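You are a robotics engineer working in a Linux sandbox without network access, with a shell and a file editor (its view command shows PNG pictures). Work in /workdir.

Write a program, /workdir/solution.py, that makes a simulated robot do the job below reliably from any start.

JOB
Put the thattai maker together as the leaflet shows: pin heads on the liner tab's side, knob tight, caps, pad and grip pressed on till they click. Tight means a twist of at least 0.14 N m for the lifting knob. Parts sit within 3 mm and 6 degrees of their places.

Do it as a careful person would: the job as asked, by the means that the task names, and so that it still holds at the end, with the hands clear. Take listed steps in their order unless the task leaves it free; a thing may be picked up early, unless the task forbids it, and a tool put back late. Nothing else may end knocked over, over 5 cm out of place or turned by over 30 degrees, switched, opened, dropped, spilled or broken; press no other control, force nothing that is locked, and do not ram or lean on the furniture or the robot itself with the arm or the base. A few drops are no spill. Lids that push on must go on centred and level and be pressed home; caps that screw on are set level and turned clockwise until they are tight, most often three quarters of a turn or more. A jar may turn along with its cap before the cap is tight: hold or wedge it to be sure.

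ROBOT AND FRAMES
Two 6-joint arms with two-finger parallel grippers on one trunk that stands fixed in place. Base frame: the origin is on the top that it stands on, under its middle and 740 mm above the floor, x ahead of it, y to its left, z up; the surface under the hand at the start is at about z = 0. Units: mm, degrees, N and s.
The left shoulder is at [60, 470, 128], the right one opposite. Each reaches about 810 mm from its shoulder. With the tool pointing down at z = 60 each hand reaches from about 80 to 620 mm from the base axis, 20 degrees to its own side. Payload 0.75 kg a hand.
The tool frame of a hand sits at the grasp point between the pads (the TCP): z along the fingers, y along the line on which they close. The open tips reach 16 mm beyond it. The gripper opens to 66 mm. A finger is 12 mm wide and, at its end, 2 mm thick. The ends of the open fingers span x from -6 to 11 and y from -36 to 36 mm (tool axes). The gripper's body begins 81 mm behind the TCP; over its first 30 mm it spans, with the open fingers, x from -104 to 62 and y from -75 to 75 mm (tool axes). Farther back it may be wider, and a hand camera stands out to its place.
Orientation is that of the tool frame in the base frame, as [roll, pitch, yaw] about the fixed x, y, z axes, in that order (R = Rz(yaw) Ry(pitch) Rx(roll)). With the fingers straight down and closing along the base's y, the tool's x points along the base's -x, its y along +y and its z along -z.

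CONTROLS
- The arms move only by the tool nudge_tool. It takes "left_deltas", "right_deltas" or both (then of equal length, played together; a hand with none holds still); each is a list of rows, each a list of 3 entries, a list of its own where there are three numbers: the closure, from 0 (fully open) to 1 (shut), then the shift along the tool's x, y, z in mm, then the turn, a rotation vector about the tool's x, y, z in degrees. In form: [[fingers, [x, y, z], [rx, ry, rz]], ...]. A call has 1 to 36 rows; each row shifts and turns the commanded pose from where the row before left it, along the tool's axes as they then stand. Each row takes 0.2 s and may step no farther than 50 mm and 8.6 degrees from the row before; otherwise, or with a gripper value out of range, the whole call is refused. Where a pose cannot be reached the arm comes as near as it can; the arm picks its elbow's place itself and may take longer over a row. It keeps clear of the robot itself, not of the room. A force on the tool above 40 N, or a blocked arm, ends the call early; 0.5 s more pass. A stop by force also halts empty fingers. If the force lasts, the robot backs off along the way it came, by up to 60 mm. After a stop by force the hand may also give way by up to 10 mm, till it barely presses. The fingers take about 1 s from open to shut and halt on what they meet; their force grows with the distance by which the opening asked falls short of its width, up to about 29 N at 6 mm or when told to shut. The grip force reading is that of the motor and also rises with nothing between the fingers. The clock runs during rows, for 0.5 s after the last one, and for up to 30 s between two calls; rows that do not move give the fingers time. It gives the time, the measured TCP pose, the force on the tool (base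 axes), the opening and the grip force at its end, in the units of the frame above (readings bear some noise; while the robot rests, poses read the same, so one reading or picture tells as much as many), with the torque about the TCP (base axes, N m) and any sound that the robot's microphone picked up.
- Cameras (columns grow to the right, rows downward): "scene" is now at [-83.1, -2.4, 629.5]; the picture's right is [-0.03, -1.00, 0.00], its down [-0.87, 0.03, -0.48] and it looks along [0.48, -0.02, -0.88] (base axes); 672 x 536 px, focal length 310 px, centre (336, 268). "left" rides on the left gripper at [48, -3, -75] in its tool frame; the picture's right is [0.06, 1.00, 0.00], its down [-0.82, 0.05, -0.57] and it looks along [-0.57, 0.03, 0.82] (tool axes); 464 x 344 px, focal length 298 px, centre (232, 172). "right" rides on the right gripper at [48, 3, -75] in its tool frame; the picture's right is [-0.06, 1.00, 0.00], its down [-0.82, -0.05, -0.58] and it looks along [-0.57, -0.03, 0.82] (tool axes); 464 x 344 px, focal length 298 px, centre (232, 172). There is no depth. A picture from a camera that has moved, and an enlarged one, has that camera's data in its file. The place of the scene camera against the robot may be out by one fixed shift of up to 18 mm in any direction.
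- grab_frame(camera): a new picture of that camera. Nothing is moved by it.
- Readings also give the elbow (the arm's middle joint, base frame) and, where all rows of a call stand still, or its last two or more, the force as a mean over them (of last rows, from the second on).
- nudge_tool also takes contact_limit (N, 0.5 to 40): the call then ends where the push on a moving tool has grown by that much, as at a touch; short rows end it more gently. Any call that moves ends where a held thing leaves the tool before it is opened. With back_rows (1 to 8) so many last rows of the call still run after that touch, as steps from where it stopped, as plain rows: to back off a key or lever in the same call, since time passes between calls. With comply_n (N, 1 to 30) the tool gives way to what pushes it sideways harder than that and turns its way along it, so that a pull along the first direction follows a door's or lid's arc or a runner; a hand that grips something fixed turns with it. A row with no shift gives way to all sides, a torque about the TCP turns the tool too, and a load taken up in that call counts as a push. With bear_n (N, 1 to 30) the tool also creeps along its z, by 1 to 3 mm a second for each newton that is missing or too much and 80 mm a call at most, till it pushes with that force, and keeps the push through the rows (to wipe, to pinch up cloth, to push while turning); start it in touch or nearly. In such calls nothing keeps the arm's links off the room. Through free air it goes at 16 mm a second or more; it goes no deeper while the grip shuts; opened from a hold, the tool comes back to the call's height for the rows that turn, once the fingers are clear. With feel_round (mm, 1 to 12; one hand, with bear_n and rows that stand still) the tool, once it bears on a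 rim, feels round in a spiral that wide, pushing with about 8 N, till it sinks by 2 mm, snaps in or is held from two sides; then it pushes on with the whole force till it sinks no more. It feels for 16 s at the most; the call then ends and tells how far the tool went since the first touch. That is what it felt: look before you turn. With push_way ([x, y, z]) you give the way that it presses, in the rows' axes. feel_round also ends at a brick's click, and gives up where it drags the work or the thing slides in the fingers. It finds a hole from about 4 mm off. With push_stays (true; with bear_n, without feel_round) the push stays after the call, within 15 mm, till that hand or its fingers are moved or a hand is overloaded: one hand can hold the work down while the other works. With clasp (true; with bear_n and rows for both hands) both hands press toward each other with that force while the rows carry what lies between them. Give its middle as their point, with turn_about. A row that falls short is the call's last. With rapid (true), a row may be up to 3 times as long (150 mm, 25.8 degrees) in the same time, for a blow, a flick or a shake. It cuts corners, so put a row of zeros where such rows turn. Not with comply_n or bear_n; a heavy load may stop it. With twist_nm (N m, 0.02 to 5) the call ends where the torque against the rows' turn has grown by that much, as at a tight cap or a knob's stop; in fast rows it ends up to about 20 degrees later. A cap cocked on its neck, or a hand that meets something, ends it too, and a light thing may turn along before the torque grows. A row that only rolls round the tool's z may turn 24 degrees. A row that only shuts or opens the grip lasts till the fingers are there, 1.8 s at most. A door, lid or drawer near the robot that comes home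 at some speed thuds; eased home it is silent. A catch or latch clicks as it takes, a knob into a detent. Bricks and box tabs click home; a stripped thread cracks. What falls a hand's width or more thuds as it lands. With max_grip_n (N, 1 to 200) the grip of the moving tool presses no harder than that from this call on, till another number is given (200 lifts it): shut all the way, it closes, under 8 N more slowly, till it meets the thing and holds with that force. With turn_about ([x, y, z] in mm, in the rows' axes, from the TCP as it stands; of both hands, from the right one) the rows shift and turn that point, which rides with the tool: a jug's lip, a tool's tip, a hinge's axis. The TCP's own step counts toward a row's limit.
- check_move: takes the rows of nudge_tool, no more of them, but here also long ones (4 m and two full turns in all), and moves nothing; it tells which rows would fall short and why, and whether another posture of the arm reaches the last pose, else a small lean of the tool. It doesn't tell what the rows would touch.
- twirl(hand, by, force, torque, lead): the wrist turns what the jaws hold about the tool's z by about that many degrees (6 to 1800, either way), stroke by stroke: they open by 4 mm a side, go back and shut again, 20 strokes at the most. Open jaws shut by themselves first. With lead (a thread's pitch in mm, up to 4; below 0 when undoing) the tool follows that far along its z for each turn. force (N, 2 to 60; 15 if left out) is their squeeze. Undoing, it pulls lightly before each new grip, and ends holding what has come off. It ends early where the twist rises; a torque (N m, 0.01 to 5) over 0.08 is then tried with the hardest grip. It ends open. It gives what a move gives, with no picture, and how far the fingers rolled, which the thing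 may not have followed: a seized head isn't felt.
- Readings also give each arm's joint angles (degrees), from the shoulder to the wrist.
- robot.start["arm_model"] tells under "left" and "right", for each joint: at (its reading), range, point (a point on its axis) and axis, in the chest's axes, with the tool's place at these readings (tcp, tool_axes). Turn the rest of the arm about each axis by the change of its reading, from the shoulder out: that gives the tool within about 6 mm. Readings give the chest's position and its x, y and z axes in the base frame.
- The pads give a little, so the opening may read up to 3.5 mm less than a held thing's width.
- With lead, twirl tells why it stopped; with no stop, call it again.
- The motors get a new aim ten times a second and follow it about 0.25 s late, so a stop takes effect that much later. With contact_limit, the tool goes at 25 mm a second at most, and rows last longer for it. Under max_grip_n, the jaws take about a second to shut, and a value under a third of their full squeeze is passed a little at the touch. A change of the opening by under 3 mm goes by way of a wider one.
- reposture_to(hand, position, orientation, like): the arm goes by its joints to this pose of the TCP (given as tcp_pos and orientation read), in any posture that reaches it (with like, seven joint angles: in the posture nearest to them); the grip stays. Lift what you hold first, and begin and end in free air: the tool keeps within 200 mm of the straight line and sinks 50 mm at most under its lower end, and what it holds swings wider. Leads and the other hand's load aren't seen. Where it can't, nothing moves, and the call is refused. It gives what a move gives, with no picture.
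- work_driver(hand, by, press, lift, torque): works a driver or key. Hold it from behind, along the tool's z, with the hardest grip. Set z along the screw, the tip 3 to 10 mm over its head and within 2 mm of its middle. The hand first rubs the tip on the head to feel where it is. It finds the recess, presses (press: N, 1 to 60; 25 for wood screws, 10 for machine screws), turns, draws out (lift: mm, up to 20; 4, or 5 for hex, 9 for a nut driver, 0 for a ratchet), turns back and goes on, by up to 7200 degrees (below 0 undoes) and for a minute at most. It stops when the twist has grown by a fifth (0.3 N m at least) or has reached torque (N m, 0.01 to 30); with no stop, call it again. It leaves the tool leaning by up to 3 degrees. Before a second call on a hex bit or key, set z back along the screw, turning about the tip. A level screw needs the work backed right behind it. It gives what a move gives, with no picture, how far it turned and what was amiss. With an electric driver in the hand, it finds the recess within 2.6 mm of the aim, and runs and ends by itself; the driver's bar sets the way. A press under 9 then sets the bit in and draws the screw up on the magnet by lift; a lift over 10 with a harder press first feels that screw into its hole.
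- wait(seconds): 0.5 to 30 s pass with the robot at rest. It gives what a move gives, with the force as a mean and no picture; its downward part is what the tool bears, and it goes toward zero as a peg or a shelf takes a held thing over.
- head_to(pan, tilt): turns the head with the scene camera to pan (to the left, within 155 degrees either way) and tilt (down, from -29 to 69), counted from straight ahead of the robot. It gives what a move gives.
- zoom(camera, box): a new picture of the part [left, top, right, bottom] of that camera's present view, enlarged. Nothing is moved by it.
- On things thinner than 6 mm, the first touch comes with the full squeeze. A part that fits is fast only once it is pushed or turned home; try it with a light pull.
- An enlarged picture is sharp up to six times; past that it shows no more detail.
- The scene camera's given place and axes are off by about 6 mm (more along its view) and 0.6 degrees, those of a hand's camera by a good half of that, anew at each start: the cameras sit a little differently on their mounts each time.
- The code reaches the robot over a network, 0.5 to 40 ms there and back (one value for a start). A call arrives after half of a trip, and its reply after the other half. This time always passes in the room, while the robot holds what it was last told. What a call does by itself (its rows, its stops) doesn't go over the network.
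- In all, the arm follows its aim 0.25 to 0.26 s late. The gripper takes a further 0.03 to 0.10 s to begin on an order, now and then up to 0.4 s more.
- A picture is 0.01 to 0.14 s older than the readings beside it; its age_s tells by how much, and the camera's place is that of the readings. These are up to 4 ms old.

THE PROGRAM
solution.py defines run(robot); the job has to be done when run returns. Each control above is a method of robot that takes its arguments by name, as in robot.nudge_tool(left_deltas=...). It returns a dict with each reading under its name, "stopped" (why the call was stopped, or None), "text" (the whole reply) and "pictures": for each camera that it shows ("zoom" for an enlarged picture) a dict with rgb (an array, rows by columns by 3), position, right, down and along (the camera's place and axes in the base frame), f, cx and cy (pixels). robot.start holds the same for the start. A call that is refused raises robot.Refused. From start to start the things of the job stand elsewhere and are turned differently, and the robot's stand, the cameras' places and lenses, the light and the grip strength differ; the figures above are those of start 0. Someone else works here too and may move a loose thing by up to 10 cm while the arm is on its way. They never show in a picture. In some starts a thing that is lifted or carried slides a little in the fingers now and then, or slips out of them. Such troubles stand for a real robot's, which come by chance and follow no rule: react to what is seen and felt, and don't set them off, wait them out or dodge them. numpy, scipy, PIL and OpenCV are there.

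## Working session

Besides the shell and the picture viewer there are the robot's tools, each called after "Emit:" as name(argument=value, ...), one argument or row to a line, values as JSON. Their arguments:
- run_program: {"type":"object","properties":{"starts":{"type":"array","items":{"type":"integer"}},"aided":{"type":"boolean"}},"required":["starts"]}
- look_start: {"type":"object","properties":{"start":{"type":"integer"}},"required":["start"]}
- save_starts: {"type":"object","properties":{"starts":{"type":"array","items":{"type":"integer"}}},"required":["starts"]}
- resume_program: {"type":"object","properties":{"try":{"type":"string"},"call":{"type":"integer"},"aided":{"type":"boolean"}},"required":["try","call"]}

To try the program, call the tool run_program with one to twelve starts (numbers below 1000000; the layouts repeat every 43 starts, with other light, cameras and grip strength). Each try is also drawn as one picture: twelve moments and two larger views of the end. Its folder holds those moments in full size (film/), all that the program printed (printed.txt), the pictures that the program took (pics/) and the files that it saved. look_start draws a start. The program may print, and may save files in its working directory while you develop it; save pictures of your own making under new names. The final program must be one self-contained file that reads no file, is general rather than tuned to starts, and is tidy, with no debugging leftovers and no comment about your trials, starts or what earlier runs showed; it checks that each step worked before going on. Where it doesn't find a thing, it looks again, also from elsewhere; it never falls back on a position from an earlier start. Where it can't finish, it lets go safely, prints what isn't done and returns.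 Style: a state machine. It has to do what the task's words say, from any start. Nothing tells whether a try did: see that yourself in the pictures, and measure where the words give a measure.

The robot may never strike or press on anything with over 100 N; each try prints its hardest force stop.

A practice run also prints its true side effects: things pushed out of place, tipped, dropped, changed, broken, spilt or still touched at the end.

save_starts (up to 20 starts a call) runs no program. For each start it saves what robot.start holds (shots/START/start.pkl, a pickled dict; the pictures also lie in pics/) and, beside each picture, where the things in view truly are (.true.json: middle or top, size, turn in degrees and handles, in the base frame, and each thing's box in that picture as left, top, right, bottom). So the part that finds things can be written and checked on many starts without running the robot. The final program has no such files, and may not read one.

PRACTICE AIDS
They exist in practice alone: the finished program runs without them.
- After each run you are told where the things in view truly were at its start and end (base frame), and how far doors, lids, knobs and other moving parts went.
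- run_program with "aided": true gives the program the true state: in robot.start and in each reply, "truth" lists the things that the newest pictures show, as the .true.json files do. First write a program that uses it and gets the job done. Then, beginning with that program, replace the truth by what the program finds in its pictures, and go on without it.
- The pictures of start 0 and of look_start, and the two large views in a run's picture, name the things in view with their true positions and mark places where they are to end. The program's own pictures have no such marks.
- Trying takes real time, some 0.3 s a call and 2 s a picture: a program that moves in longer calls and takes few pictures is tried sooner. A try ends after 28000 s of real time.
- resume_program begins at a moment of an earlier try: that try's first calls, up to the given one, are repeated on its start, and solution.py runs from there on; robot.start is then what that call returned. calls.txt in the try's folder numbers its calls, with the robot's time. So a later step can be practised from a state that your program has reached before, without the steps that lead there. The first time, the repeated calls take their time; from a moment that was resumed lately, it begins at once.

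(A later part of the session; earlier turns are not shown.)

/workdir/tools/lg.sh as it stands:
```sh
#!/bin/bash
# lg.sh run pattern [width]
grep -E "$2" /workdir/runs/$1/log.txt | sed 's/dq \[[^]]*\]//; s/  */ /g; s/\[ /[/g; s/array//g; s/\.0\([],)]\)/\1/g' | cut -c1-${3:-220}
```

Emit:
run_program(
  starts=[27],
  aided=true,
)

```text
start 27: the program crashed; ended at 495 s after 244 calls; force stops 0; side effects: none; picture: runs/017_start27/film.png
truly, at the start (base frame, mm): hinged base middle [310.0, -42.0, 47.0], turned -90.0 degrees; liner disc middle [370.0, -307.0, 24.0], turned -90.0 degrees; top plate middle [362.0, 214.0, 23.0], turned -90.0 degrees; lever arm middle [240.0, -282.0, 32.0], turned 180.0 degrees; hinge pin middle [170.0, -232.0, 32.0], turned 89.0 degrees; hinge pin middle [170.0, -342.0, 32.0], turned 89.0 degrees; pressure pad middle [364.0, 90.0, 19.0], turned -112.0 degrees; lifting knob middle [83.0, 228.0, 14.0], turned -90.0 degrees; hand grip middle [172.0, 195.0, 34.0], turned -90.0 degrees; pin cap middle [217.0, 78.0, 32.0], turned -90.0 degrees; pin cap middle [162.0, 78.0, 32.0], turned -90.0 degrees; teal parts board middle [291.0, -41.0, 16.0], turned -90.0 degrees; thattai maker leaflet middle [603.0, 65.0, 133.0], turned -85.0 degrees
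truly, at the end (base frame, mm): hinged base middle [342.0, -62.0, 47.0], turned -97.0 degrees; liner disc middle [341.0, -77.0, 44.0], turned -96.0 degrees; top plate middle [358.0, -49.0, 45.0], turned -96.0 degrees; lever arm middle [240.0, -282.0, 32.0], turned 180.0 degrees; hinge pin middle [432.0, -75.0, 43.0], turned -92.0 degrees; hinge pin middle [170.0, -342.0, 32.0], turned 13.0 degrees; pressure pad middle [364.0, 90.0, 19.0], turned -112.0 degrees; lifting knob middle [351.0, 24.0, 61.0], turned 139.0 degrees; hand grip middle [172.0, 195.0, 34.0], turned -90.0 degrees; pin cap middle [436.0, -43.0, 43.0], turned -15.0 degrees; pin cap middle [162.0, 78.0, 32.0], turned -76.0 degrees; teal parts board middle [291.0, -42.0, 16.0], turned -90.0 degrees; thattai maker leaflet middle [603.0, 65.0, 133.0], turned -85.0 degrees; checked cloth middle [599.0, -399.0, 16.0], its own corners [[633.0, -364.0, 1.0], [575.0, -300.0, 3.0], [542.0, -469.0, 7.0], [697.0, -483.0, 1.0]], 29% lying open
Traceback (most recent call last):
  File "solution.py", line 1415, in run
    Lf.load=None;p.put(H,H.T@L,1,1);Lf.jaws(45);Lf.move(shifted(Lf.T,EZ*45));after(J,Lf,p,H,L,[Lf])
                                                ~~~~~~~^^^^^^^^^^^^^^^^^^^^^
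  File "solution.py", line 783, in move
    return self.follow(self.joints_along(poses[1:]), free, **options)
                       ~~~~~~~~~~~~~~~~~^^^^^^^^^^^
  File "solution.py", line 775, in joints_along
    raise Setback(f"the {self.side} arm does not reach")
<run_path>.Setback: the left arm does not reach
```

```bash
cd /workdir && tools/lg.sh 017_start27 '====|AFTER|PRESS|>>|TW|brace' 300 | sed 's/ base \[/ B[/; s/tilt 0.. \[(.*//'
```

```text
[37 92s] ===== liner
[60 130s] AFTER liner at [-0.17 -0.51 0.2 ] rot [-0.21 0.23 0.48] B[317.9 -36. 49. ] yaw -90.4 
[61 137s] ===== plate
[86 179s] AFTER plate at [0.12 0.4 14.38] rot [0.22 0.03 -0.06] B[317.8 -36. 49. ] yaw -90.3 
[90 183s] AFTER plate at [0.74 -0.19 0.49] rot [0.06 -0.18 0.16] B[317.8 -35.9 49. ] yaw -90.3 
[96 190s] AFTER plate at [0.73 -0.33 -0.44] rot [0.05 0.01 0.18] B[317.8 -35.9 49. ] yaw -90.3 
[98 201s] ===== pin
[121 251s] AFTER pin at [40.45 0.26 -1.36] rot [-0.87 1.66 0.5 ] B[317.8 -35.9 49. ] yaw -90.5 
[124 257s] AFTER pin at [-0.08 0.08 -0.65] rot [-1.27 0.8 0.09] B[317.9 -35.8 49. ] yaw -90.4 
[128 271s] ===== cap
[152 313s] AFTER cap at [-4.74 1.47 -0.75] rot [-0.59 0.81 0.36] B[317.9 -35.7 49. ] yaw -90.4 
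[152 313s] brace 90 45 0.49 25 [33.58 24.47 102.66 63.59 43.03 -97.84]
[152 313s] brace 110 45 0.45 26 [30.9 32.08 89.02 54.97 61.91 -104.62]
[152 313s] brace 110 40 1.42 16 [32.54 31.35 87.52 48.7 61.15 -98.83]
[152 313s] brace 130 40 1.84 12 [32.24 40.18 71.37 43.15 78.99 -107.77]
[158 328s] PRESS 5 [('l', ([409.9, -2. , 52.4]), ([-10.1, 10.4, 1.4]), 17, ([-0.15, -0.19, -0.14, -0.63, 0.78, 0.47])), ('r', ([416.9, -86.2, 50. ]), ([-5.2, -7.8, 1.4]), 0, ([-0.56, -0.3 , 0.29, -0.42, 0.57, -0.05]))]
[159 329s] >> nudge_tool stopped= None heard: snap
[161 329s] AFTER cap at [-0.31 0.42 -0.59] rot [-0.98 0.99 -0.04] B[317.9 -35.7 49. ] yaw -90.4 
[163 329s] AFTER pin at [-0.02 0.04 -0.73] rot [-1.32 0.88 0.21] B[317.9 -35.7 49. ] yaw -90.4 
[164 333s] PRESS 8 [('l', ([410.9, -6.8, 53. ]), ([-12.6, 16.6, 3.7]), 17, ([-0.45, -0.44, 0.16, -0.71, 0.79, -0.26])), ('r', ([422.8, -85.2, 48.3]), ([-6.6, -8. , 1.8]), 0, ([-0.91, -0.34, 0.23, -0.34, 0.35, -0.17]))]
[167 334s] AFTER cap at [0.06 0.59 -0.55] rot [-0.95 0.14 0.3 ] B[318.7 -36.8 49. ] yaw -91.5 
[169 334s] AFTER pin at [0.05 0.08 -0.6 ] rot [-1.33 0.75 0.24] B[318.7 -36.9 49. ] yaw -91.5 
[170 337s] PRESS 11 [('l', ([413.4, -13.8, 52.5]), ([-11.7, 15.5, 2.6]), 17.3, ([-0.6 , -0.24, -0.09, -0.35, 0.88, -1.14])), ('r', ([424.8, -75.3, 47.4]), ([-5.3, -6.3, 1.5]), 0, ([-0.22, -0.23, 0.08, 0.01, 0.26, -0.02]))]
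[173 338s] AFTER cap at [-0.55 0. 0.06] rot [-0.99 0.06 1.43] B[320.4 -40. 49. ] yaw -93.9 
[175 338s] AFTER pin at [-0. 0.03 -0.4 ] rot [-1.3 0.73 0.25] B[320.4 -40. 49. ] yaw -93.9 
[176 342s] PRESS 14 [('l', ([418. , -20.3, 52.7]), ([-12.5, 21.5, 3.2]), 17.3, ([-1. , -0.48, 0.43, -0.17, 0.56, -0.69])), ('r', ([435.6, -73.4, 44.6]), ([-7.5, -11.6, 1. ]), 0, ([-1.67, -0.23, 0.4 , 0.01, 0.4 , -1.6 ]))]
[179 343s] AFTER cap at [0.08 -0.05 -0.74] rot [-0.85 -0.62 2.28] B[324.7 -43.5 49. ] yaw -95.9 
[181 343s] AFTER pin at [-0.12 0.09 -0.29] rot [-1.32 0.89 0.37] B[324.7 -43.5 49. ] yaw -95.9 
[182 346s] PRESS 18 [('l', ([429. , -26.4, 52.2]), ([-15.7, 25.5, 3.3]), 17.3, ([-1.83, -0.36, 0.16, 0.05, 0.99, -0.55])), ('r', ([455.9, -78.9, 41.7]), ([-8.8, -17.9, 1.6]), 0, ([-3.19, -0.29, 0.29, -0.35, 0.66, -2.44]))]
[185 347s] AFTER cap at [0.12 -0.11 -0.95] rot [-1.29 -0.77 2.37] B[335.9 -48.7 49. ] yaw -96.1 
[187 347s] AFTER pin at [-0.29 0.14 -0.21] rot [-1.31 1.12 0.47] B[336. -48.7 49. ] yaw -96.0 
[188 351s] PRESS 22 [('l', ([442.7, -33.5, 52.5]), ([-14.4, 27. , 2.1]), 17.6, ([-2.14, -0.32, -0.05, 0.08, 1.18, -0.27])), ('r', ([480.9, -85.1, 38.2]), ([-8.2, -19.1, 1.2]), 0, ([-3.84, -0.15, 0.26, 0.09, 0.55, -3.23]))]
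[191 352s] AFTER cap at [6.17 1.93 -3.14] rot [-2.11 0.26 1.74] B[343.9 -51.2 49.1] yaw -95.5 
[193 352s] AFTER pin at [-0.97 0.13 -0.19] rot [-1.29 1.15 0.5 ] B[347.7 -55.1 49.1] yaw -95.6 
[201 379s] AFTER cap at [0.42 1.47 -0.93] rot [-1.49 -0.69 1.52] B[348.6 -55.2 49.1] yaw -95.9 
[201 379s] ===== knob
[226 425s] AFTER knob at [1.56 0.69 7.78] rot [1.31 -2.38 -0.06] B[349.4 -55.6 49.1] yaw -95.9 
[230 428s] AFTER knob at [1.9 1.21 8.48] rot [2.29 -1.86 0.11] B[349.5 -55.7 49.1] yaw -96.0 
[234 432s] AFTER knob at [0.39 -0.14 6.92] rot [-0.21 0.92 0.15] B[349.8 -56.1 49.1] yaw -96.2 
[236 467s] >> twirl stopped= the arm has no room for the strokes fingers rolled: 163.0 strokes: 5 stopped: the arm has no room for the strokes
[236 467s] TW [360.6 26.15 81.18] [56.81 52.6 34.29 2.11 103.18 -175.27] 26.7 [-0.11, -0.2, -0.06]
[237 467s] AFTER knob at [-2.38 -4.33 14.73] rot [26.87 26.31 173.9 ] B[349.9 -56.3 49.1] yaw -96.3 
[238 488s] >> twirl stopped= the grip shut on nothing fingers rolled: 1.0 strokes: 1 stopped: the grip shut on nothing
[238 488s] TW [359.32 23.39 97.53] [57.15 53.41 29.53 1.97 106.74 -175.44] 0.0 [0.16, 0.02, 0]
[239 488s] AFTER knob at [0.45 -5.22 31. ] rot [26.47 25.62 173.57] B[349.8 -56.5 49.1] yaw -96.4 
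[240 490s] >> twirl stopped= the jaws are shut, and hold nothing fingers rolled: 0.0 strokes: 0 stopped: the jaws are shut, and hold nothing
[240 490s] TW [359.23 23.37 97.13] [57.15 53.35 29.73 1.97 106.6 -175.44] 0.0 [0.13, 0.05, 0.02]
[241 490s] AFTER knob at [0.41 -5.36 30.58] rot [26.42 25.63 173.6 ] B[349.8 -56.5 49.1] yaw -96.4 
[242 493s] >> twirl stopped= the jaws are shut, and hold nothing fingers rolled: 0.0 strokes: 0 stopped: the jaws are shut, and hold nothing
[242 493s] TW [359.04 23.25 96.75] [57.17 53.51 29.52 1.98 106.76 -175.41] 0.0 [0.1, 0.03, 0.01]
[243 493s] AFTER knob at [0.48 -5.6 30.21] rot [26.5 25.74 173.59] B[349.8 -56.6 49.1] yaw -96.5 
```

```bash
cd /workdir && ls && wc -l src/*.py dev/*.py && cat src/10_kin.py
```

```text
dev
exp
pics
runs
shots
solution.py
src
start0
tools
  126 src/10_kin.py
  251 src/20_vision.py
  105 src/30_parts.py
  150 src/40_belief.py
  165 src/50_arm.py
  237 src/60_bench.py
  101 src/70_moves.py
  144 src/80_handling.py
   28 dev/common.py
   53 dev/log.py
   19 dev/t1.py
   18 dev/t2.py
   20 dev/t3.py
   48 dev/t4.py
   77 dev/t5.py
 1542 total
import itertools

import numpy as np
import cv2
from scipy.spatial import ConvexHull
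from scipy.spatial.transform import Rotation

# ---------------------------------------------------------------- geometry

EX, EY, EZ = np.eye(3)


def vec(*xyz):
    return np.array(xyz, float)


def unit(v):
    v = np.asarray(v, float)
    return v / max(np.linalg.norm(v), 1e-12)


def wrap(angle):
    return (angle + 180.0) % 360.0 - 180.0


def rot(rotvec):
    """Rotation matrix of a rotation vector in degrees."""
    return cv2.Rodrigues(np.radians(np.asarray(rotvec, float)))[0]


def rotvec(matrix):
    return Rotation.from_matrix(matrix[:3, :3]).as_rotvec(degrees=True)


def pose(position=(0, 0, 0), rotation=None):
    T = np.eye(4)
    T[:3, 3] = position
    if rotation is not None:
        T[:3, :3] = rotation
    return T


def inv(T):
    return pose(-T[:3, :3].T @ T[:3, 3], T[:3, :3].T)


def apply(T, points):
    return np.asarray(points, float) @ T[:3, :3].T + T[:3, 3]


def shifted(T, shift):
    return pose(T[:3, 3] + shift, T[:3, :3])


def blend(A, B, share):
    turn = rotvec(A[:3, :3].T @ B[:3, :3])
    return pose(A[:3, 3] + share * (B[:3, 3] - A[:3, 3]), A[:3, :3] @ rot(share * turn))


def gap(A, B):
    """Distance in mm and angle in degrees between two poses."""
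    return np.linalg.norm(A[:3, 3] - B[:3, 3]), np.linalg.norm(rotvec(A[:3, :3].T @ B[:3, :3]))


def heading(v):
    return float(np.degrees(np.arctan2(v[1], v[0])))


def angle_between(a, b):
    return float(np.degrees(np.arccos(np.clip(unit(a) @ unit(b), -1, 1))))


def hand_axes(facing, lean=0.0):
    """Tool axes, fingers down, camera looking along the heading `facing`, tips leaning that way."""
    return rot(EZ * facing) @ np.diag([-1.0, 1.0, -1.0]) @ rot(EY * -lean)


# ---------------------------------------------------------------- arm kinematics

UPPER_ARM, ELBOW_OFFSET, FOREARM, HAND = np.hypot(300.0, 59.55), np.degrees(np.arctan2(59.55, 300.0)), 300.0, 199.8
JOINT_RANGE = np.array([[-45, 130], [-40, 68], [24, 174], [-168, 168], [12, 123], [-171, 171]], float)


class Kinematics:
    """Waist, shoulder, elbow and a spherical wrist; the left arm's angles mirror the right one's."""

    def __init__(self, side):
        self.mirror = 1.0 if side == "right" else -1.0
        self.shoulder = vec(60, -470 * self.mirror, 128)

    def chain(self, q):
        """The tool pose, and a point and the axis of each joint."""
        m = self.mirror
        waist = rot(EZ * m * q[0])
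        elbow = self.shoulder + waist @ rot(EY * (q[1] + ELBOW_OFFSET)) @ EZ * UPPER_ARM
        fore = waist @ rot(EY * (q[1] + q[2]))
        wrist = elbow + fore[:, 2] * FOREARM
        rolled = fore @ rot(EZ * m * q[3])
        tool = rolled @ rot(EY * q[4]) @ rot(EZ * m * q[5])
        points = np.array([self.shoulder, self.shoulder, elbow, wrist, wrist, wrist])
        axes = np.array([m * EZ, waist[:, 1], waist[:, 1], m * fore[:, 2], rolled[:, 1], m * tool[:, 2]])
        return pose(wrist + tool[:, 2] * HAND, tool), points, axes

    def forward(self, q):
        return self.chain(q)[0]

    def jacobian(self, q):
        """Tool shift (mm) and turn (degrees) in base axes for one degree of each joint."""
        T, points, axes = self.chain(q)
        return np.vstack([np.radians(np.cross(axes, T[:3, 3] - points)).T, axes.T])

    def inverse(self, T):
        """Joint angles for a tool pose, or None if the wrist is out of reach."""
        m = self.mirror
        w = T[:3, 3] - T[:3, 2] * HAND - self.shoulder
        span = np.linalg.norm(w)
        cos_bend = (span ** 2 - UPPER_ARM ** 2 - FOREARM ** 2) / (2 * UPPER_ARM * FOREARM)
        if abs(cos_bend) > 1:
            return None
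        bend = np.arccos(cos_bend)
        upper = np.arctan2(np.hypot(w[0], w[1]), w[2]) - np.arctan2(FOREARM * np.sin(bend), UPPER_ARM + FOREARM * cos_bend)
        waist, shoulder, elbow = heading(w), np.degrees(upper) - ELBOW_OFFSET, np.degrees(bend) + ELBOW_OFFSET
        M = (rot(EZ * waist) @ rot(EY * (shoulder + elbow))).T @ T[:3, :3]
        pitch = np.degrees(np.arccos(np.clip(M[2, 2], -1, 1)))
        roll, twist = heading(M[:, 2]), heading((-M[2, 0], M[2, 1]))
        return vec(m * waist, shoulder, elbow, m * roll, pitch, m * twist)
```

```bash
cd /workdir && cat src/20_vision.py src/30_parts.py
```

```text
# ---------------------------------------------------------------- solid models

def box(x, y, z, bevel=0.0):
    """Corner points of a box, with its edges bevelled."""
    lo, hi = np.sort([x, y, z], axis=1).T.astype(float)
    signs = np.array([(i, j, k) for i in (-1, 1) for j in (-1, 1) for k in (-1, 1)])
    return np.vstack([(lo + hi) / 2 + signs * ((hi - lo) / 2 - bevel * (1 - e)) for e in np.eye(3)])


def lathe(profile, axis=2, centre=(0, 0, 0), sides=32):
    """Points of a turned solid from (height, radius) pairs along a coordinate axis."""
    a = np.linspace(0, 2 * np.pi, sides, endpoint=False)
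    points = np.vstack([np.c_[r * np.cos(a), r * np.sin(a), np.full(sides, h)] for h, r in profile])
    return np.roll(points, axis + 1, axis=1) + centre


class Shape:
    """A union of convex solids, each given by its points, with the edges that a camera may see."""

    def __init__(self, solids):
        self.points = np.vstack(solids)
        self.middle = (self.points.min(0) + self.points.max(0)) / 2
        self.radius = np.linalg.norm(self.points - self.middle, axis=1).max()
        self.solids, edges = [], []
        for number, points in enumerate(solids):
            hull = ConvexHull(points)
            middle = (points.min(0) + points.max(0)) / 2
            self.solids.append((np.unique(np.round(hull.equations, 4), axis=0), middle,
                                np.linalg.norm(points - middle, axis=1).max()))
            face, corner = np.nonzero(hull.neighbors > np.arange(len(hull.neighbors))[:, None])
            one, other = hull.equations[face], hull.equations[hull.neighbors[face, corner]]
            a, b = (points[hull.simplices[face, (corner + k) % 3]] for k in (1, 2))
            pieces = np.ceil(np.linalg.norm(b - a, axis=1) / 6).astype(int) * ((one * other)[:, :3].sum(1) < 0.99995)
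            which = np.repeat(np.arange(len(a)), pieces)
            step = (b - a)[which] / pieces[which, None]
            begin = a[which] + step * (np.arange(len(which)) - (np.cumsum(pieces) - pieces)[which])[:, None]
            edges.append(np.c_[begin, step, one[which], other[which], np.full(len(which), number)])
        self.begin, self.step, self.one, self.other, self.owner = np.split(np.vstack(edges), [3, 6, 10, 14], axis=1)
        corners = np.vstack([self.points, self.begin])
        self.skeleton = corners[np.unique(np.floor(corners / (2 + self.radius / 25)), axis=0, return_index=True)[1]]
        self.sharp = (self.one * self.other)[:, :3].sum(1) < np.cos(np.radians(35))

    def outline(self, eye):
        """Which edge pieces are silhouettes or creases that face an eye point."""
        one, other = self.one @ np.r_[eye, 1] > 0, self.other @ np.r_[eye, 1] > 0
        return np.flatnonzero((one != other) | (one & other & self.sharp))

    def hides(self, points, eye, margin):
        """Which points the shape, grown by a margin, hides from the eye."""
        hidden = np.zeros(len(points), bool)
        rays = points - eye
        lengths = (rays ** 2).sum(1)
        for planes, middle, radius in self.solids:
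            nearest = np.clip(rays @ (middle - eye) / lengths, 0, 1)[:, None] * rays + eye - middle
            near = np.flatnonzero(~hidden & ((nearest ** 2).sum(1) < (radius + 2 * abs(margin)) ** 2))
            if len(near):
                slope = rays[near] @ planes[:, :3].T + 1e-9
                crossing = (margin - planes @ np.r_[eye, 1]) / slope
                enter = np.where(slope < 0, crossing, 0).max(1).clip(0, None)
                leave = np.where(slope > 0, crossing, 1).min(1).clip(None, 1)
                hidden[near] = enter < leave
        return hidden

    def distance(self, points):
        """A lower bound of each point's distance from the shape; negative inside."""
        best = np.full(len(points), np.inf)
        for planes, middle, radius in self.solids:
            d = np.linalg.norm(points - middle, axis=1) - radius
            near = d < 25
            if near.any():
                d[near] = np.maximum(d[near], (points[near] @ planes[:, :3].T + planes[:, 3]).max(1))
            best = np.minimum(best, d)
        return best


# ---------------------------------------------------------------- pictures and model fitting

class View:
    """One picture with its camera (T: camera axes right, down, along in the world)."""

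    def __init__(self, picture, T=None):
        self.rgb = np.asarray(picture["rgb"])
        self.f, self.centre = float(picture["f"]), vec(picture["cx"], picture["cy"]) - 0.5
        self.size = vec(*self.rgb.shape[1::-1])
        axes = np.column_stack([picture[k] for k in ("right", "down", "along")])
        self.T = pose(picture["position"], Rotation.from_matrix(axes).as_matrix()) if T is None else T
        smooth = cv2.GaussianBlur(np.sqrt(self.rgb.astype(np.float32) + 20) * 22, (0, 0), 0.9)
        self.gx, self.gy = (cv2.Sobel(smooth, cv2.CV_32F, *d, scale=0.125) for d in ((1, 0), (0, 1)))
        self.grain = max(0.35, float(np.median(np.sqrt((self.gx ** 2 + self.gy ** 2).sum(2)))))
        self.blurred = {}

    def project(self, points):
        local = apply(inv(self.T), points)
        return local[..., :2] / np.maximum(local[..., 2:], 1e-3) * self.f + self.centre, local[..., 2]

    def contains(self, pixels, border=3):
        return ((pixels > border) & (pixels < self.size - 1 - border)).all(-1)

    def ray(self, pixels):
        pixels = (np.asarray(pixels, float) - self.centre) / self.f
        return np.concatenate([pixels, np.ones(pixels.shape[:-1] + (1,))], -1) @ self.T[:3, :3].T

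    def on_level(self, pixels, height):
        rays = self.ray(pixels)
        return self.T[:3, 3] + rays * (height - self.T[2, 3]) / rays[..., 2:]

    def edge_maps(self, blur):
        """Nearness to an edge, for eight directions of the edge's normal."""
        if not self.blurred:
            xx, yy, xy = (cv2.GaussianBlur((a * b).sum(2), (0, 0), 0.7)
                          for a, b in ((self.gx, self.gx), (self.gy, self.gy), (self.gx, self.gy)))
            angle, strength = np.arctan2(2 * xy, xx - yy) / 2, np.sqrt(np.hypot(2 * xy, xx - yy)) / self.grain
            thin = cv2.Canny(*((50 * strength * f(angle)).astype(np.int16) for f in (np.cos, np.sin)), 90, 170, L2gradient=True)
            self.blurred[0] = np.array([
                cv2.distanceTransform(((thin == 0) | (np.abs(np.sin(angle - k * np.pi / 8)) > 0.33)).astype(np.uint8),
                                      cv2.DIST_L2, 3) for k in range(8)]).clip(0, 500)
        if blur not in self.blurred:
            self.blurred[blur] = np.exp(-0.5 * (self.blurred[0] / blur) ** 2)
        return self.blurred[blur]

    def find_edges(self, pixels, normals, reach):
        """Offset along each normal to the likeliest edge, and that edge's clearness from 0 to 1."""
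        steps = np.arange(-np.ceil(2.5 * reach) - 1, np.ceil(2.5 * reach) + 2)
        tangents = normals[:, ::-1] * (1, -1)
        grid = pixels[:, None] + normals[:, None] * steps[:, None]
        gx, gy = (sum(cv2.remap(g, (grid + k * tangents[:, None]).astype(np.float32), None, cv2.INTER_LINEAR)
                      for k in (-2, 0, 2)) / 3 for g in (self.gx, self.gy))
        across, along = (((gx * d[:, 0, None, None] + gy * d[:, 1, None, None]) ** 2).sum(2) for d in (normals, tangents))
        g = np.sqrt(across) / self.grain
        before, here, after = g[:, :-2], g[:, 1:-1], g[:, 2:]
        offset = steps[1:-1] + np.clip(0.5 * (after - before) / np.maximum(2 * here - before - after, 1e-6), -0.5, 0.5)
        clear = here ** 4 / (here ** 4 + 2.2 ** 4) * (across / (across + along + 1e-9))[:, 1:-1] ** 3
        clear *= (here >= before) & (here > after)
        best = (clear * np.sqrt(here) * np.exp(-0.5 * (offset / reach) ** 2)).argmax(1)
        rows = np.arange(len(pixels))
        return offset[rows, best], clear[rows, best]


def visible_edges(view, bodies, screens=(), spacing=5.0):
    """Points, directions and owners of the visible edges of (shape, pose) bodies; screens (shape, pose, margin) hide."""
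    eye, found = view.T[:3, 3], [np.zeros((0, 8))]
    for number, (shape, T) in enumerate(bodies):
        pieces = shape.outline(apply(inv(T), eye))
        begin, step = apply(T, shape.begin[pieces]), shape.step[pieces] @ T[:3, :3].T
        (a, near), (b, far) = view.project(begin), view.project(begin + step)
        length = np.linalg.norm(b - a, axis=1) * ((np.minimum(near, far) > 20) & (view.contains(a) | view.contains(b)))
        ends = np.cumsum(length)
        marks = np.arange(spacing / 2, ends[-1], spacing)
        i = np.searchsorted(ends, marks)
        points = begin[i] + step[i] * (1 - (ends[i] - marks) / length[i])[:, None]
        found.append(np.c_[points, step[i] / np.linalg.norm(step[i], axis=1)[:, None], np.full(len(i), number),
                           shape.owner[pieces[i]]])
    found = np.vstack(found)
    found = found[view.contains(view.project(found[:, :3])[0])]
    for shape, T, margin in list(screens) + [(shape, T, -0.08) for shape, T in bodies]:
        back = inv(T)
        found = found[~shape.hides(apply(back, found[:, :3]), apply(back, eye), margin)]
    return found[:, :3], found[:, 3:6], found[:, 6:].astype(int)


def image_motion(view, points, directions, pivot):
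    """Pixels, edge normals, and how the pixels move with a twist (mm, degrees) about a pivot."""
    pixels, depth = view.project(points)
    slope = (pixels - view.centre) / view.f
    shift = (view.T[:3, :2].T[None] - slope[:, :, None] * view.T[:3, 2]) * (view.f / depth)[:, None, None]
    tangents = np.einsum("nij,nj->ni", shift, directions)
    normals = tangents[:, ::-1] * (1, -1) / (np.linalg.norm(tangents, axis=1)[:, None] + 1e-9)
    return pixels, normals, np.concatenate([shift, np.radians(np.cross((points - pivot)[:, None], shift))], 2)


def twist_pose(twist, pivot):
    R = rot(twist[3:])
    return pose(pivot + twist[:3] - R @ pivot, R)


def leeway(shift, turn, axes=np.eye(3)):
    """Columns of twists: one standard deviation along and about each of the given axes."""
    columns = np.kron(np.eye(2), axes) * np.r_[np.broadcast_to(shift, 3), np.broadcast_to(turn, 3)]
    return columns[:, columns.any(0)]


class Fit:
    """The rigid motion, within a given leeway about a pivot, that lays model edges on a picture's edges."""

    def __init__(self, view, bodies, pivot, freedom, screens=(), search=True):
        self.view, self.bodies, self.pivot, self.freedom, self.screens = view, bodies, pivot, freedom, screens
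        self.motion, self.score, self.count, self.merit = np.eye(4), 0.0, 0, -np.inf
        self.amounts = np.zeros(freedom.shape[1])
        self.spread = np.eye(freedom.shape[1])
        self.scores, self.counts = np.zeros(len(bodies)), np.zeros(len(bodies), int)
        for start in [self.amounts] + (self.search() if search else []):
            self.refine(start)

    def edges(self, amounts, spacing):
        motion = twist_pose(self.freedom @ amounts, self.pivot)
        points, directions, owners = visible_edges(self.view, [(s, motion @ T) for s, T in self.bodies], self.screens, spacing)
        return apply(inv(motion), points), directions @ motion[:3, :3], owners[:, 0]

    def search(self):
        """Promising starts from a shrinking random search over the whole leeway."""
        view, random = self.view, np.random.default_rng(0)
        points, directions, _ = self.edges(self.amounts, 6.0)
        if len(points) < 8:
            return []
        some = random.permutation(len(points))[:220]
        pixels, normals, flow = image_motion(view, points[some], directions[some], self.pivot)
        flow = (flow @ self.freedom).astype(np.float32)
        bins = np.round(np.arctan2(normals[:, 1], normals[:, 0]) * 8 / np.pi).astype(int) % 8
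        across = np.einsum("ni,nik->nk", normals, flow)
        power, modes = np.linalg.eigh(across.T @ across / len(across))
        if power.max() < 1.5:
            return []
        trials = random.normal(size=(1500, len(power))) * 1.3
        for blur in [b for b in (12, 12, 6, 6, 3, 3, 2) if b < 3 + np.sqrt(power.max())]:
            moved = np.clip(np.rint(pixels + np.einsum("nik,tk->tni", flow, trials.astype(np.float32), optimize=True)),
                            0, view.size - 1).astype(int)
            merit = view.edge_maps(blur)[bins, moved[..., 1], moved[..., 0]].mean(1) - 0.003 * (trials ** 2).sum(1)
            ranked = trials[np.argsort(-merit)]
            jitter = np.minimum(0.6, 0.45 * blur / np.sqrt(np.maximum(power, 1e-9)))
            trials = np.vstack([ranked[:40], np.repeat(ranked[:40], 15, 0) + random.normal(size=(600, len(power))) * jitter @ modes.T])
        starts = [ranked[0]]
        for trial in ranked[1:150]:
            if len(starts) < 3 and min(np.abs(across @ (trial - s)).mean() for s in starts) > 3:
                starts.append(trial)
        return starts

    def refine(self, amounts):
        """Robust least squares from one start; the result is kept if it is the best so far."""
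        view = self.view
        for reaches in ((4, 4, 3, 3), (2, 2, 1.5, 1.5, 1.5)):
            points, directions, owners = self.edges(amounts, 4.0)
            if len(points) < 8:
                return
            for reach in reaches:
                motion = twist_pose(self.freedom @ amounts, self.pivot)
                pixels, normals, flow = image_motion(view, apply(motion, points), directions @ motion[:3, :3].T,
                                                     apply(motion, self.pivot))
                offset, clear = view.find_edges(pixels, normals, reach)
                J = np.einsum("ni,nik->nk", normals, flow) @ self.freedom
                weight = clear / (1 + (offset / reach) ** 2) ** 2 / 6.0
                spread = np.linalg.inv(J.T @ (J * weight[:, None]) + np.eye(len(amounts)))
                amounts = amounts + spread @ (J.T @ (weight * offset) - amounts)
        match = clear * np.exp(-0.5 * (offset / 1.5) ** 2)
        merit = match.sum() / (len(match) + 5) - 0.003 * amounts @ amounts
        if merit > self.merit:
            self.merit, self.score, self.count, self.amounts, self.spread = merit, match.mean(), len(match), amounts, spread
            self.motion = twist_pose(self.freedom @ amounts, self.pivot)
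            self.counts = np.bincount(owners, minlength=len(self.bodies))
            self.scores = np.bincount(owners, match, len(self.bodies)) / np.maximum(self.counts, 1)


# ---------------------------------------------------------------- the parts (mm)
# Base, liner and plate: origin under the disc's middle, x to the liner tab, y to the low fork.
# Lever: origin in its eye, y along the bar. Turned parts: origin at the mouth or shoulder; they go on along -z.

BOARD_TOP = 12.0
LOW_HINGE, HIGH_HINGE, FORK_HALF = vec(0, 90.2, 31.1), vec(0, -92.2, 57.9), 20.8
BASE_TOP, LINER_THICK = 20.0, 2.0
KNOB_SEAT, PAD_SEAT, KNUCKLE = vec(-88.1, 0, 6.2), vec(0, -15, 14), vec(0, 90.2, 9)
PIN_SHAFT, ROD_END = 54.0, 172.0


def base_solids():
    solids = [lathe([(8, 80), (18, 80)], sides=96), box((-10.6, 10.6), (-99.8, -84.5), (15, 46.3))]
    for hinge, radius, foot in ((LOW_HINGE, 10, 102.5), (HIGH_HINGE, 11.1, -103.5)):
        solids.append(box((-20.5, 20.5), (0.7 * foot, foot), (5, 15.7), 0.8))
        for side in (1, -1):
            inner, outer = side * 10.6, side * FORK_HALF
            solids.append(np.vstack([lathe([(inner, radius), (outer, radius)], 0, hinge),
                                     box((inner, outer), hinge[1] + vec(-radius, radius), (15.7, 15.8))]))
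            solids.append(lathe([(inner - side * 0.02, 4.25), (outer + side * 0.02, 4.25)], 0, hinge))
    for x, y in ((73, 17), (73, -17), (-53, 53), (-53, -53)):
        solids.append(lathe([(18, 3.6), (24.8, 3.6), (28, 1.4)], 2, (x, y, 0), 16))
    return solids


def bore(radius):
    """A token solid that gives a flat face the rim of a hole."""
    return lathe([(-0.02, radius), (1, radius)])


SHAPES = {
    "base": Shape(base_solids()),
    "liner": Shape([lathe([(LINER_THICK - 0.3, 70), (LINER_THICK, 70)], sides=96),
                    box((60, 100), (-12, 12), (LINER_THICK - 0.3, LINER_THICK + 0.1)), box((96, 100), (-12, 12), (0, 23.7), 0.6)]),
    "plate": Shape([lathe([(1.1, 70), (5.8, 70), (8.5, 49), (10.5, 7)], sides=96),
                    box((-101.1, -68), (-11.9, 11.9), (0.9, 6.2), 0.7), lathe([(0, 2.8), (9.1, 2.8)], 2, KNOB_SEAT, 16),
                    lathe([(-10.1, 9.2), (10.1, 9.2)], 0, KNUCKLE), lathe([(-10.12, 4.3), (10.12, 4.3)], 0, KNUCKLE),
                    box((-10.3, 10.3), (62, 85), (6.2, 12.2), 0.7),
                    box((-4.7, 4.7), (8.4, 61.8), (3, 20.2), 0.9), box((-4.7, 4.7), (-60.2, -36.2), (3, 20.2), 0.9),
                    lathe([(-6, 11), (0, 11)], 2, PAD_SEAT), lathe([(0, 4), (7, 4), (8, 2.9)], 2, PAD_SEAT)]),
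    "lever": Shape([lathe([(-10, 10), (10, 10)], 0), lathe([(-10.02, 4.3), (10.02, 4.3)], 0),
                    box((-7, 7), (6, 116.5), (-7, 7), 0.6), lathe([(116.5, 4.9), (ROD_END - 2, 4.9), (ROD_END, 2.9)], 1)]),
    "pin": Shape([lathe([(0, 9), (15.2, 9), (16, 8.2)]), lathe([(0, 3.9), (3 - PIN_SHAFT, 3.9), (-PIN_SHAFT, 2)])]),
    "cap": Shape([lathe([(0, 9), (16.5, 9), (18, 7.5)]), bore(4.7)]),
    "knob": Shape([lathe([(0, 8), (12.2, 8)]), lathe([(12.2, 8), (16.2, 13.8), (26.3, 13.8), (28, 6)]), bore(3.3)]),
    "pad": Shape([lathe([(0, 11), (12.7, 11), (14, 10)]), bore(4.2)]),
    "grip": Shape([lathe([(0, 11), (69, 11), (72, 8)]), bore(6.5)]),
}

TURNED = ("pin", "cap", "grip", "pad", "knob")

# The board's cradles: where the middle of each cradled part lies, in the board's frame.
CRADLES = {"lever": [(-50, -241, 32)], "pin": [(-120, -191, 32), (-120, -301, 32)],
           "cap": [(-75, 119, 32), (-130, 119, 32)], "grip": [(-120, 236, 33.5)]}

BOARD = Shape([box((-165, 165), (-380, 380), (-30, BOARD_TOP))])
TABLE = Shape([box((-300, 900), (-900, 900), (-200, 0))])

# The leaflet leans behind the board; in the board's frame.
LEAFLET = Shape([np.array([(x, y, z) for x, z in ((183, 0), (250, 275), (450, 0), (450, 275)) for y in (-280, 340)], float)])

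# Colour class, length and width from above, and the tilts (degrees) at which each kind may come to rest.
LOOKS = {"base": ("metal", 160, 160, [0]), "liner": ("metal", 140, 140, [0]), "plate": ("metal", 140, 140, [0]),
         "lever": ("metal", 180, 16, [0, 90]), "pin": ("brass", 70, 11, [84, 180]), "cap": ("orange", 21, 21, [0, 90, 180]),
         "grip": ("red", 74, 24, [90]), "pad": ("blue", 25, 25, [0, 45, 90, 135, 180]), "knob": ("black", 30, 30, [0, 70, 90, 180])}

# The robot: hand in tool axes, limbs along z from their joints, feet and camera pole in the base frame.
TIP_Z, TIP_X, FULL_OPENING = 15.5, 4.0, 66.0
FINGER = np.array([(x, y, TIP_Z) for x in (-1, 9) for y in (0, 1.5)] + [(x, y, -55.5) for x in (-26.5, 23) for y in (7.1, 34)])
FINGERS = [Shape([FINGER * (1, side, 1)]) for side in (1, -1)]
FINGER_ROOTS = [Shape([box((-28, 28), (side * 6, side * 36), (-80, -46), 5)]) for side in (1, -1)]
PALM = Shape([box((-22, 26), (-75, 75), (-108, -80)), box((-26, 26), (-34, 34), (-215, -108)),
              box((24, 62), (-12, 12), (-94, -70), 5), box((-70, -26), (-14, 14), (-142, -112)),
              np.array([(x, y, z) for x, z in ((-104, -93), (-63, -112), (-77, -143), (-119, -123)) for y in (-24, 24)], float)])
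LIMB = Shape([lathe([(-25, 36), (325, 36)], sides=8)])
FIXTURES = Shape([lathe([(0, 52), (40, 52)], sides=12), np.vstack([lathe([(0, 28)], 2, at, 8) for at in ((0, 0, 0), (-120, 0, 480))])]
                 + [lathe([(0, r), (top, r)], 2, (60, y, 0), 12) for y in (-470, 470) for r, top in ((102, 22), (68, 90), (55, 150))])
WALL = Shape([box((-300, 900), (545, 800), (-100, 900))])
ELBOW_LIMIT = 497.0


def fingers_at(shapes, T, opening):
    return [(shape, T @ pose(EY * side * opening / 2)) for shape, side in zip(shapes, (1, -1))]


def axes_along(z):
    """Some axes whose z has this direction."""
    z = unit(z)
    x = unit(np.cross(z, EZ) if abs(z[2]) < 0.99 else np.cross(EY, z))
    return np.column_stack([x, np.cross(z, x), z])


def clearance(bodies, obstacles, enough=25.0):
    """The least distance from the edges of some (shape, pose) bodies to others, up to what is enough."""
    least = enough
    for shape, T in bodies:
        for other, U in obstacles:
            if np.linalg.norm(apply(T, shape.middle) - apply(U, other.middle)) < shape.radius + other.radius + least:
                V = inv(U) @ T
                least = min(least, other.distance(apply(V, shape.skeleton)).min())
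                if other.radius < 2 * shape.radius:
                    least = min(least, shape.distance(apply(inv(V), other.skeleton)).min())
    return least
```

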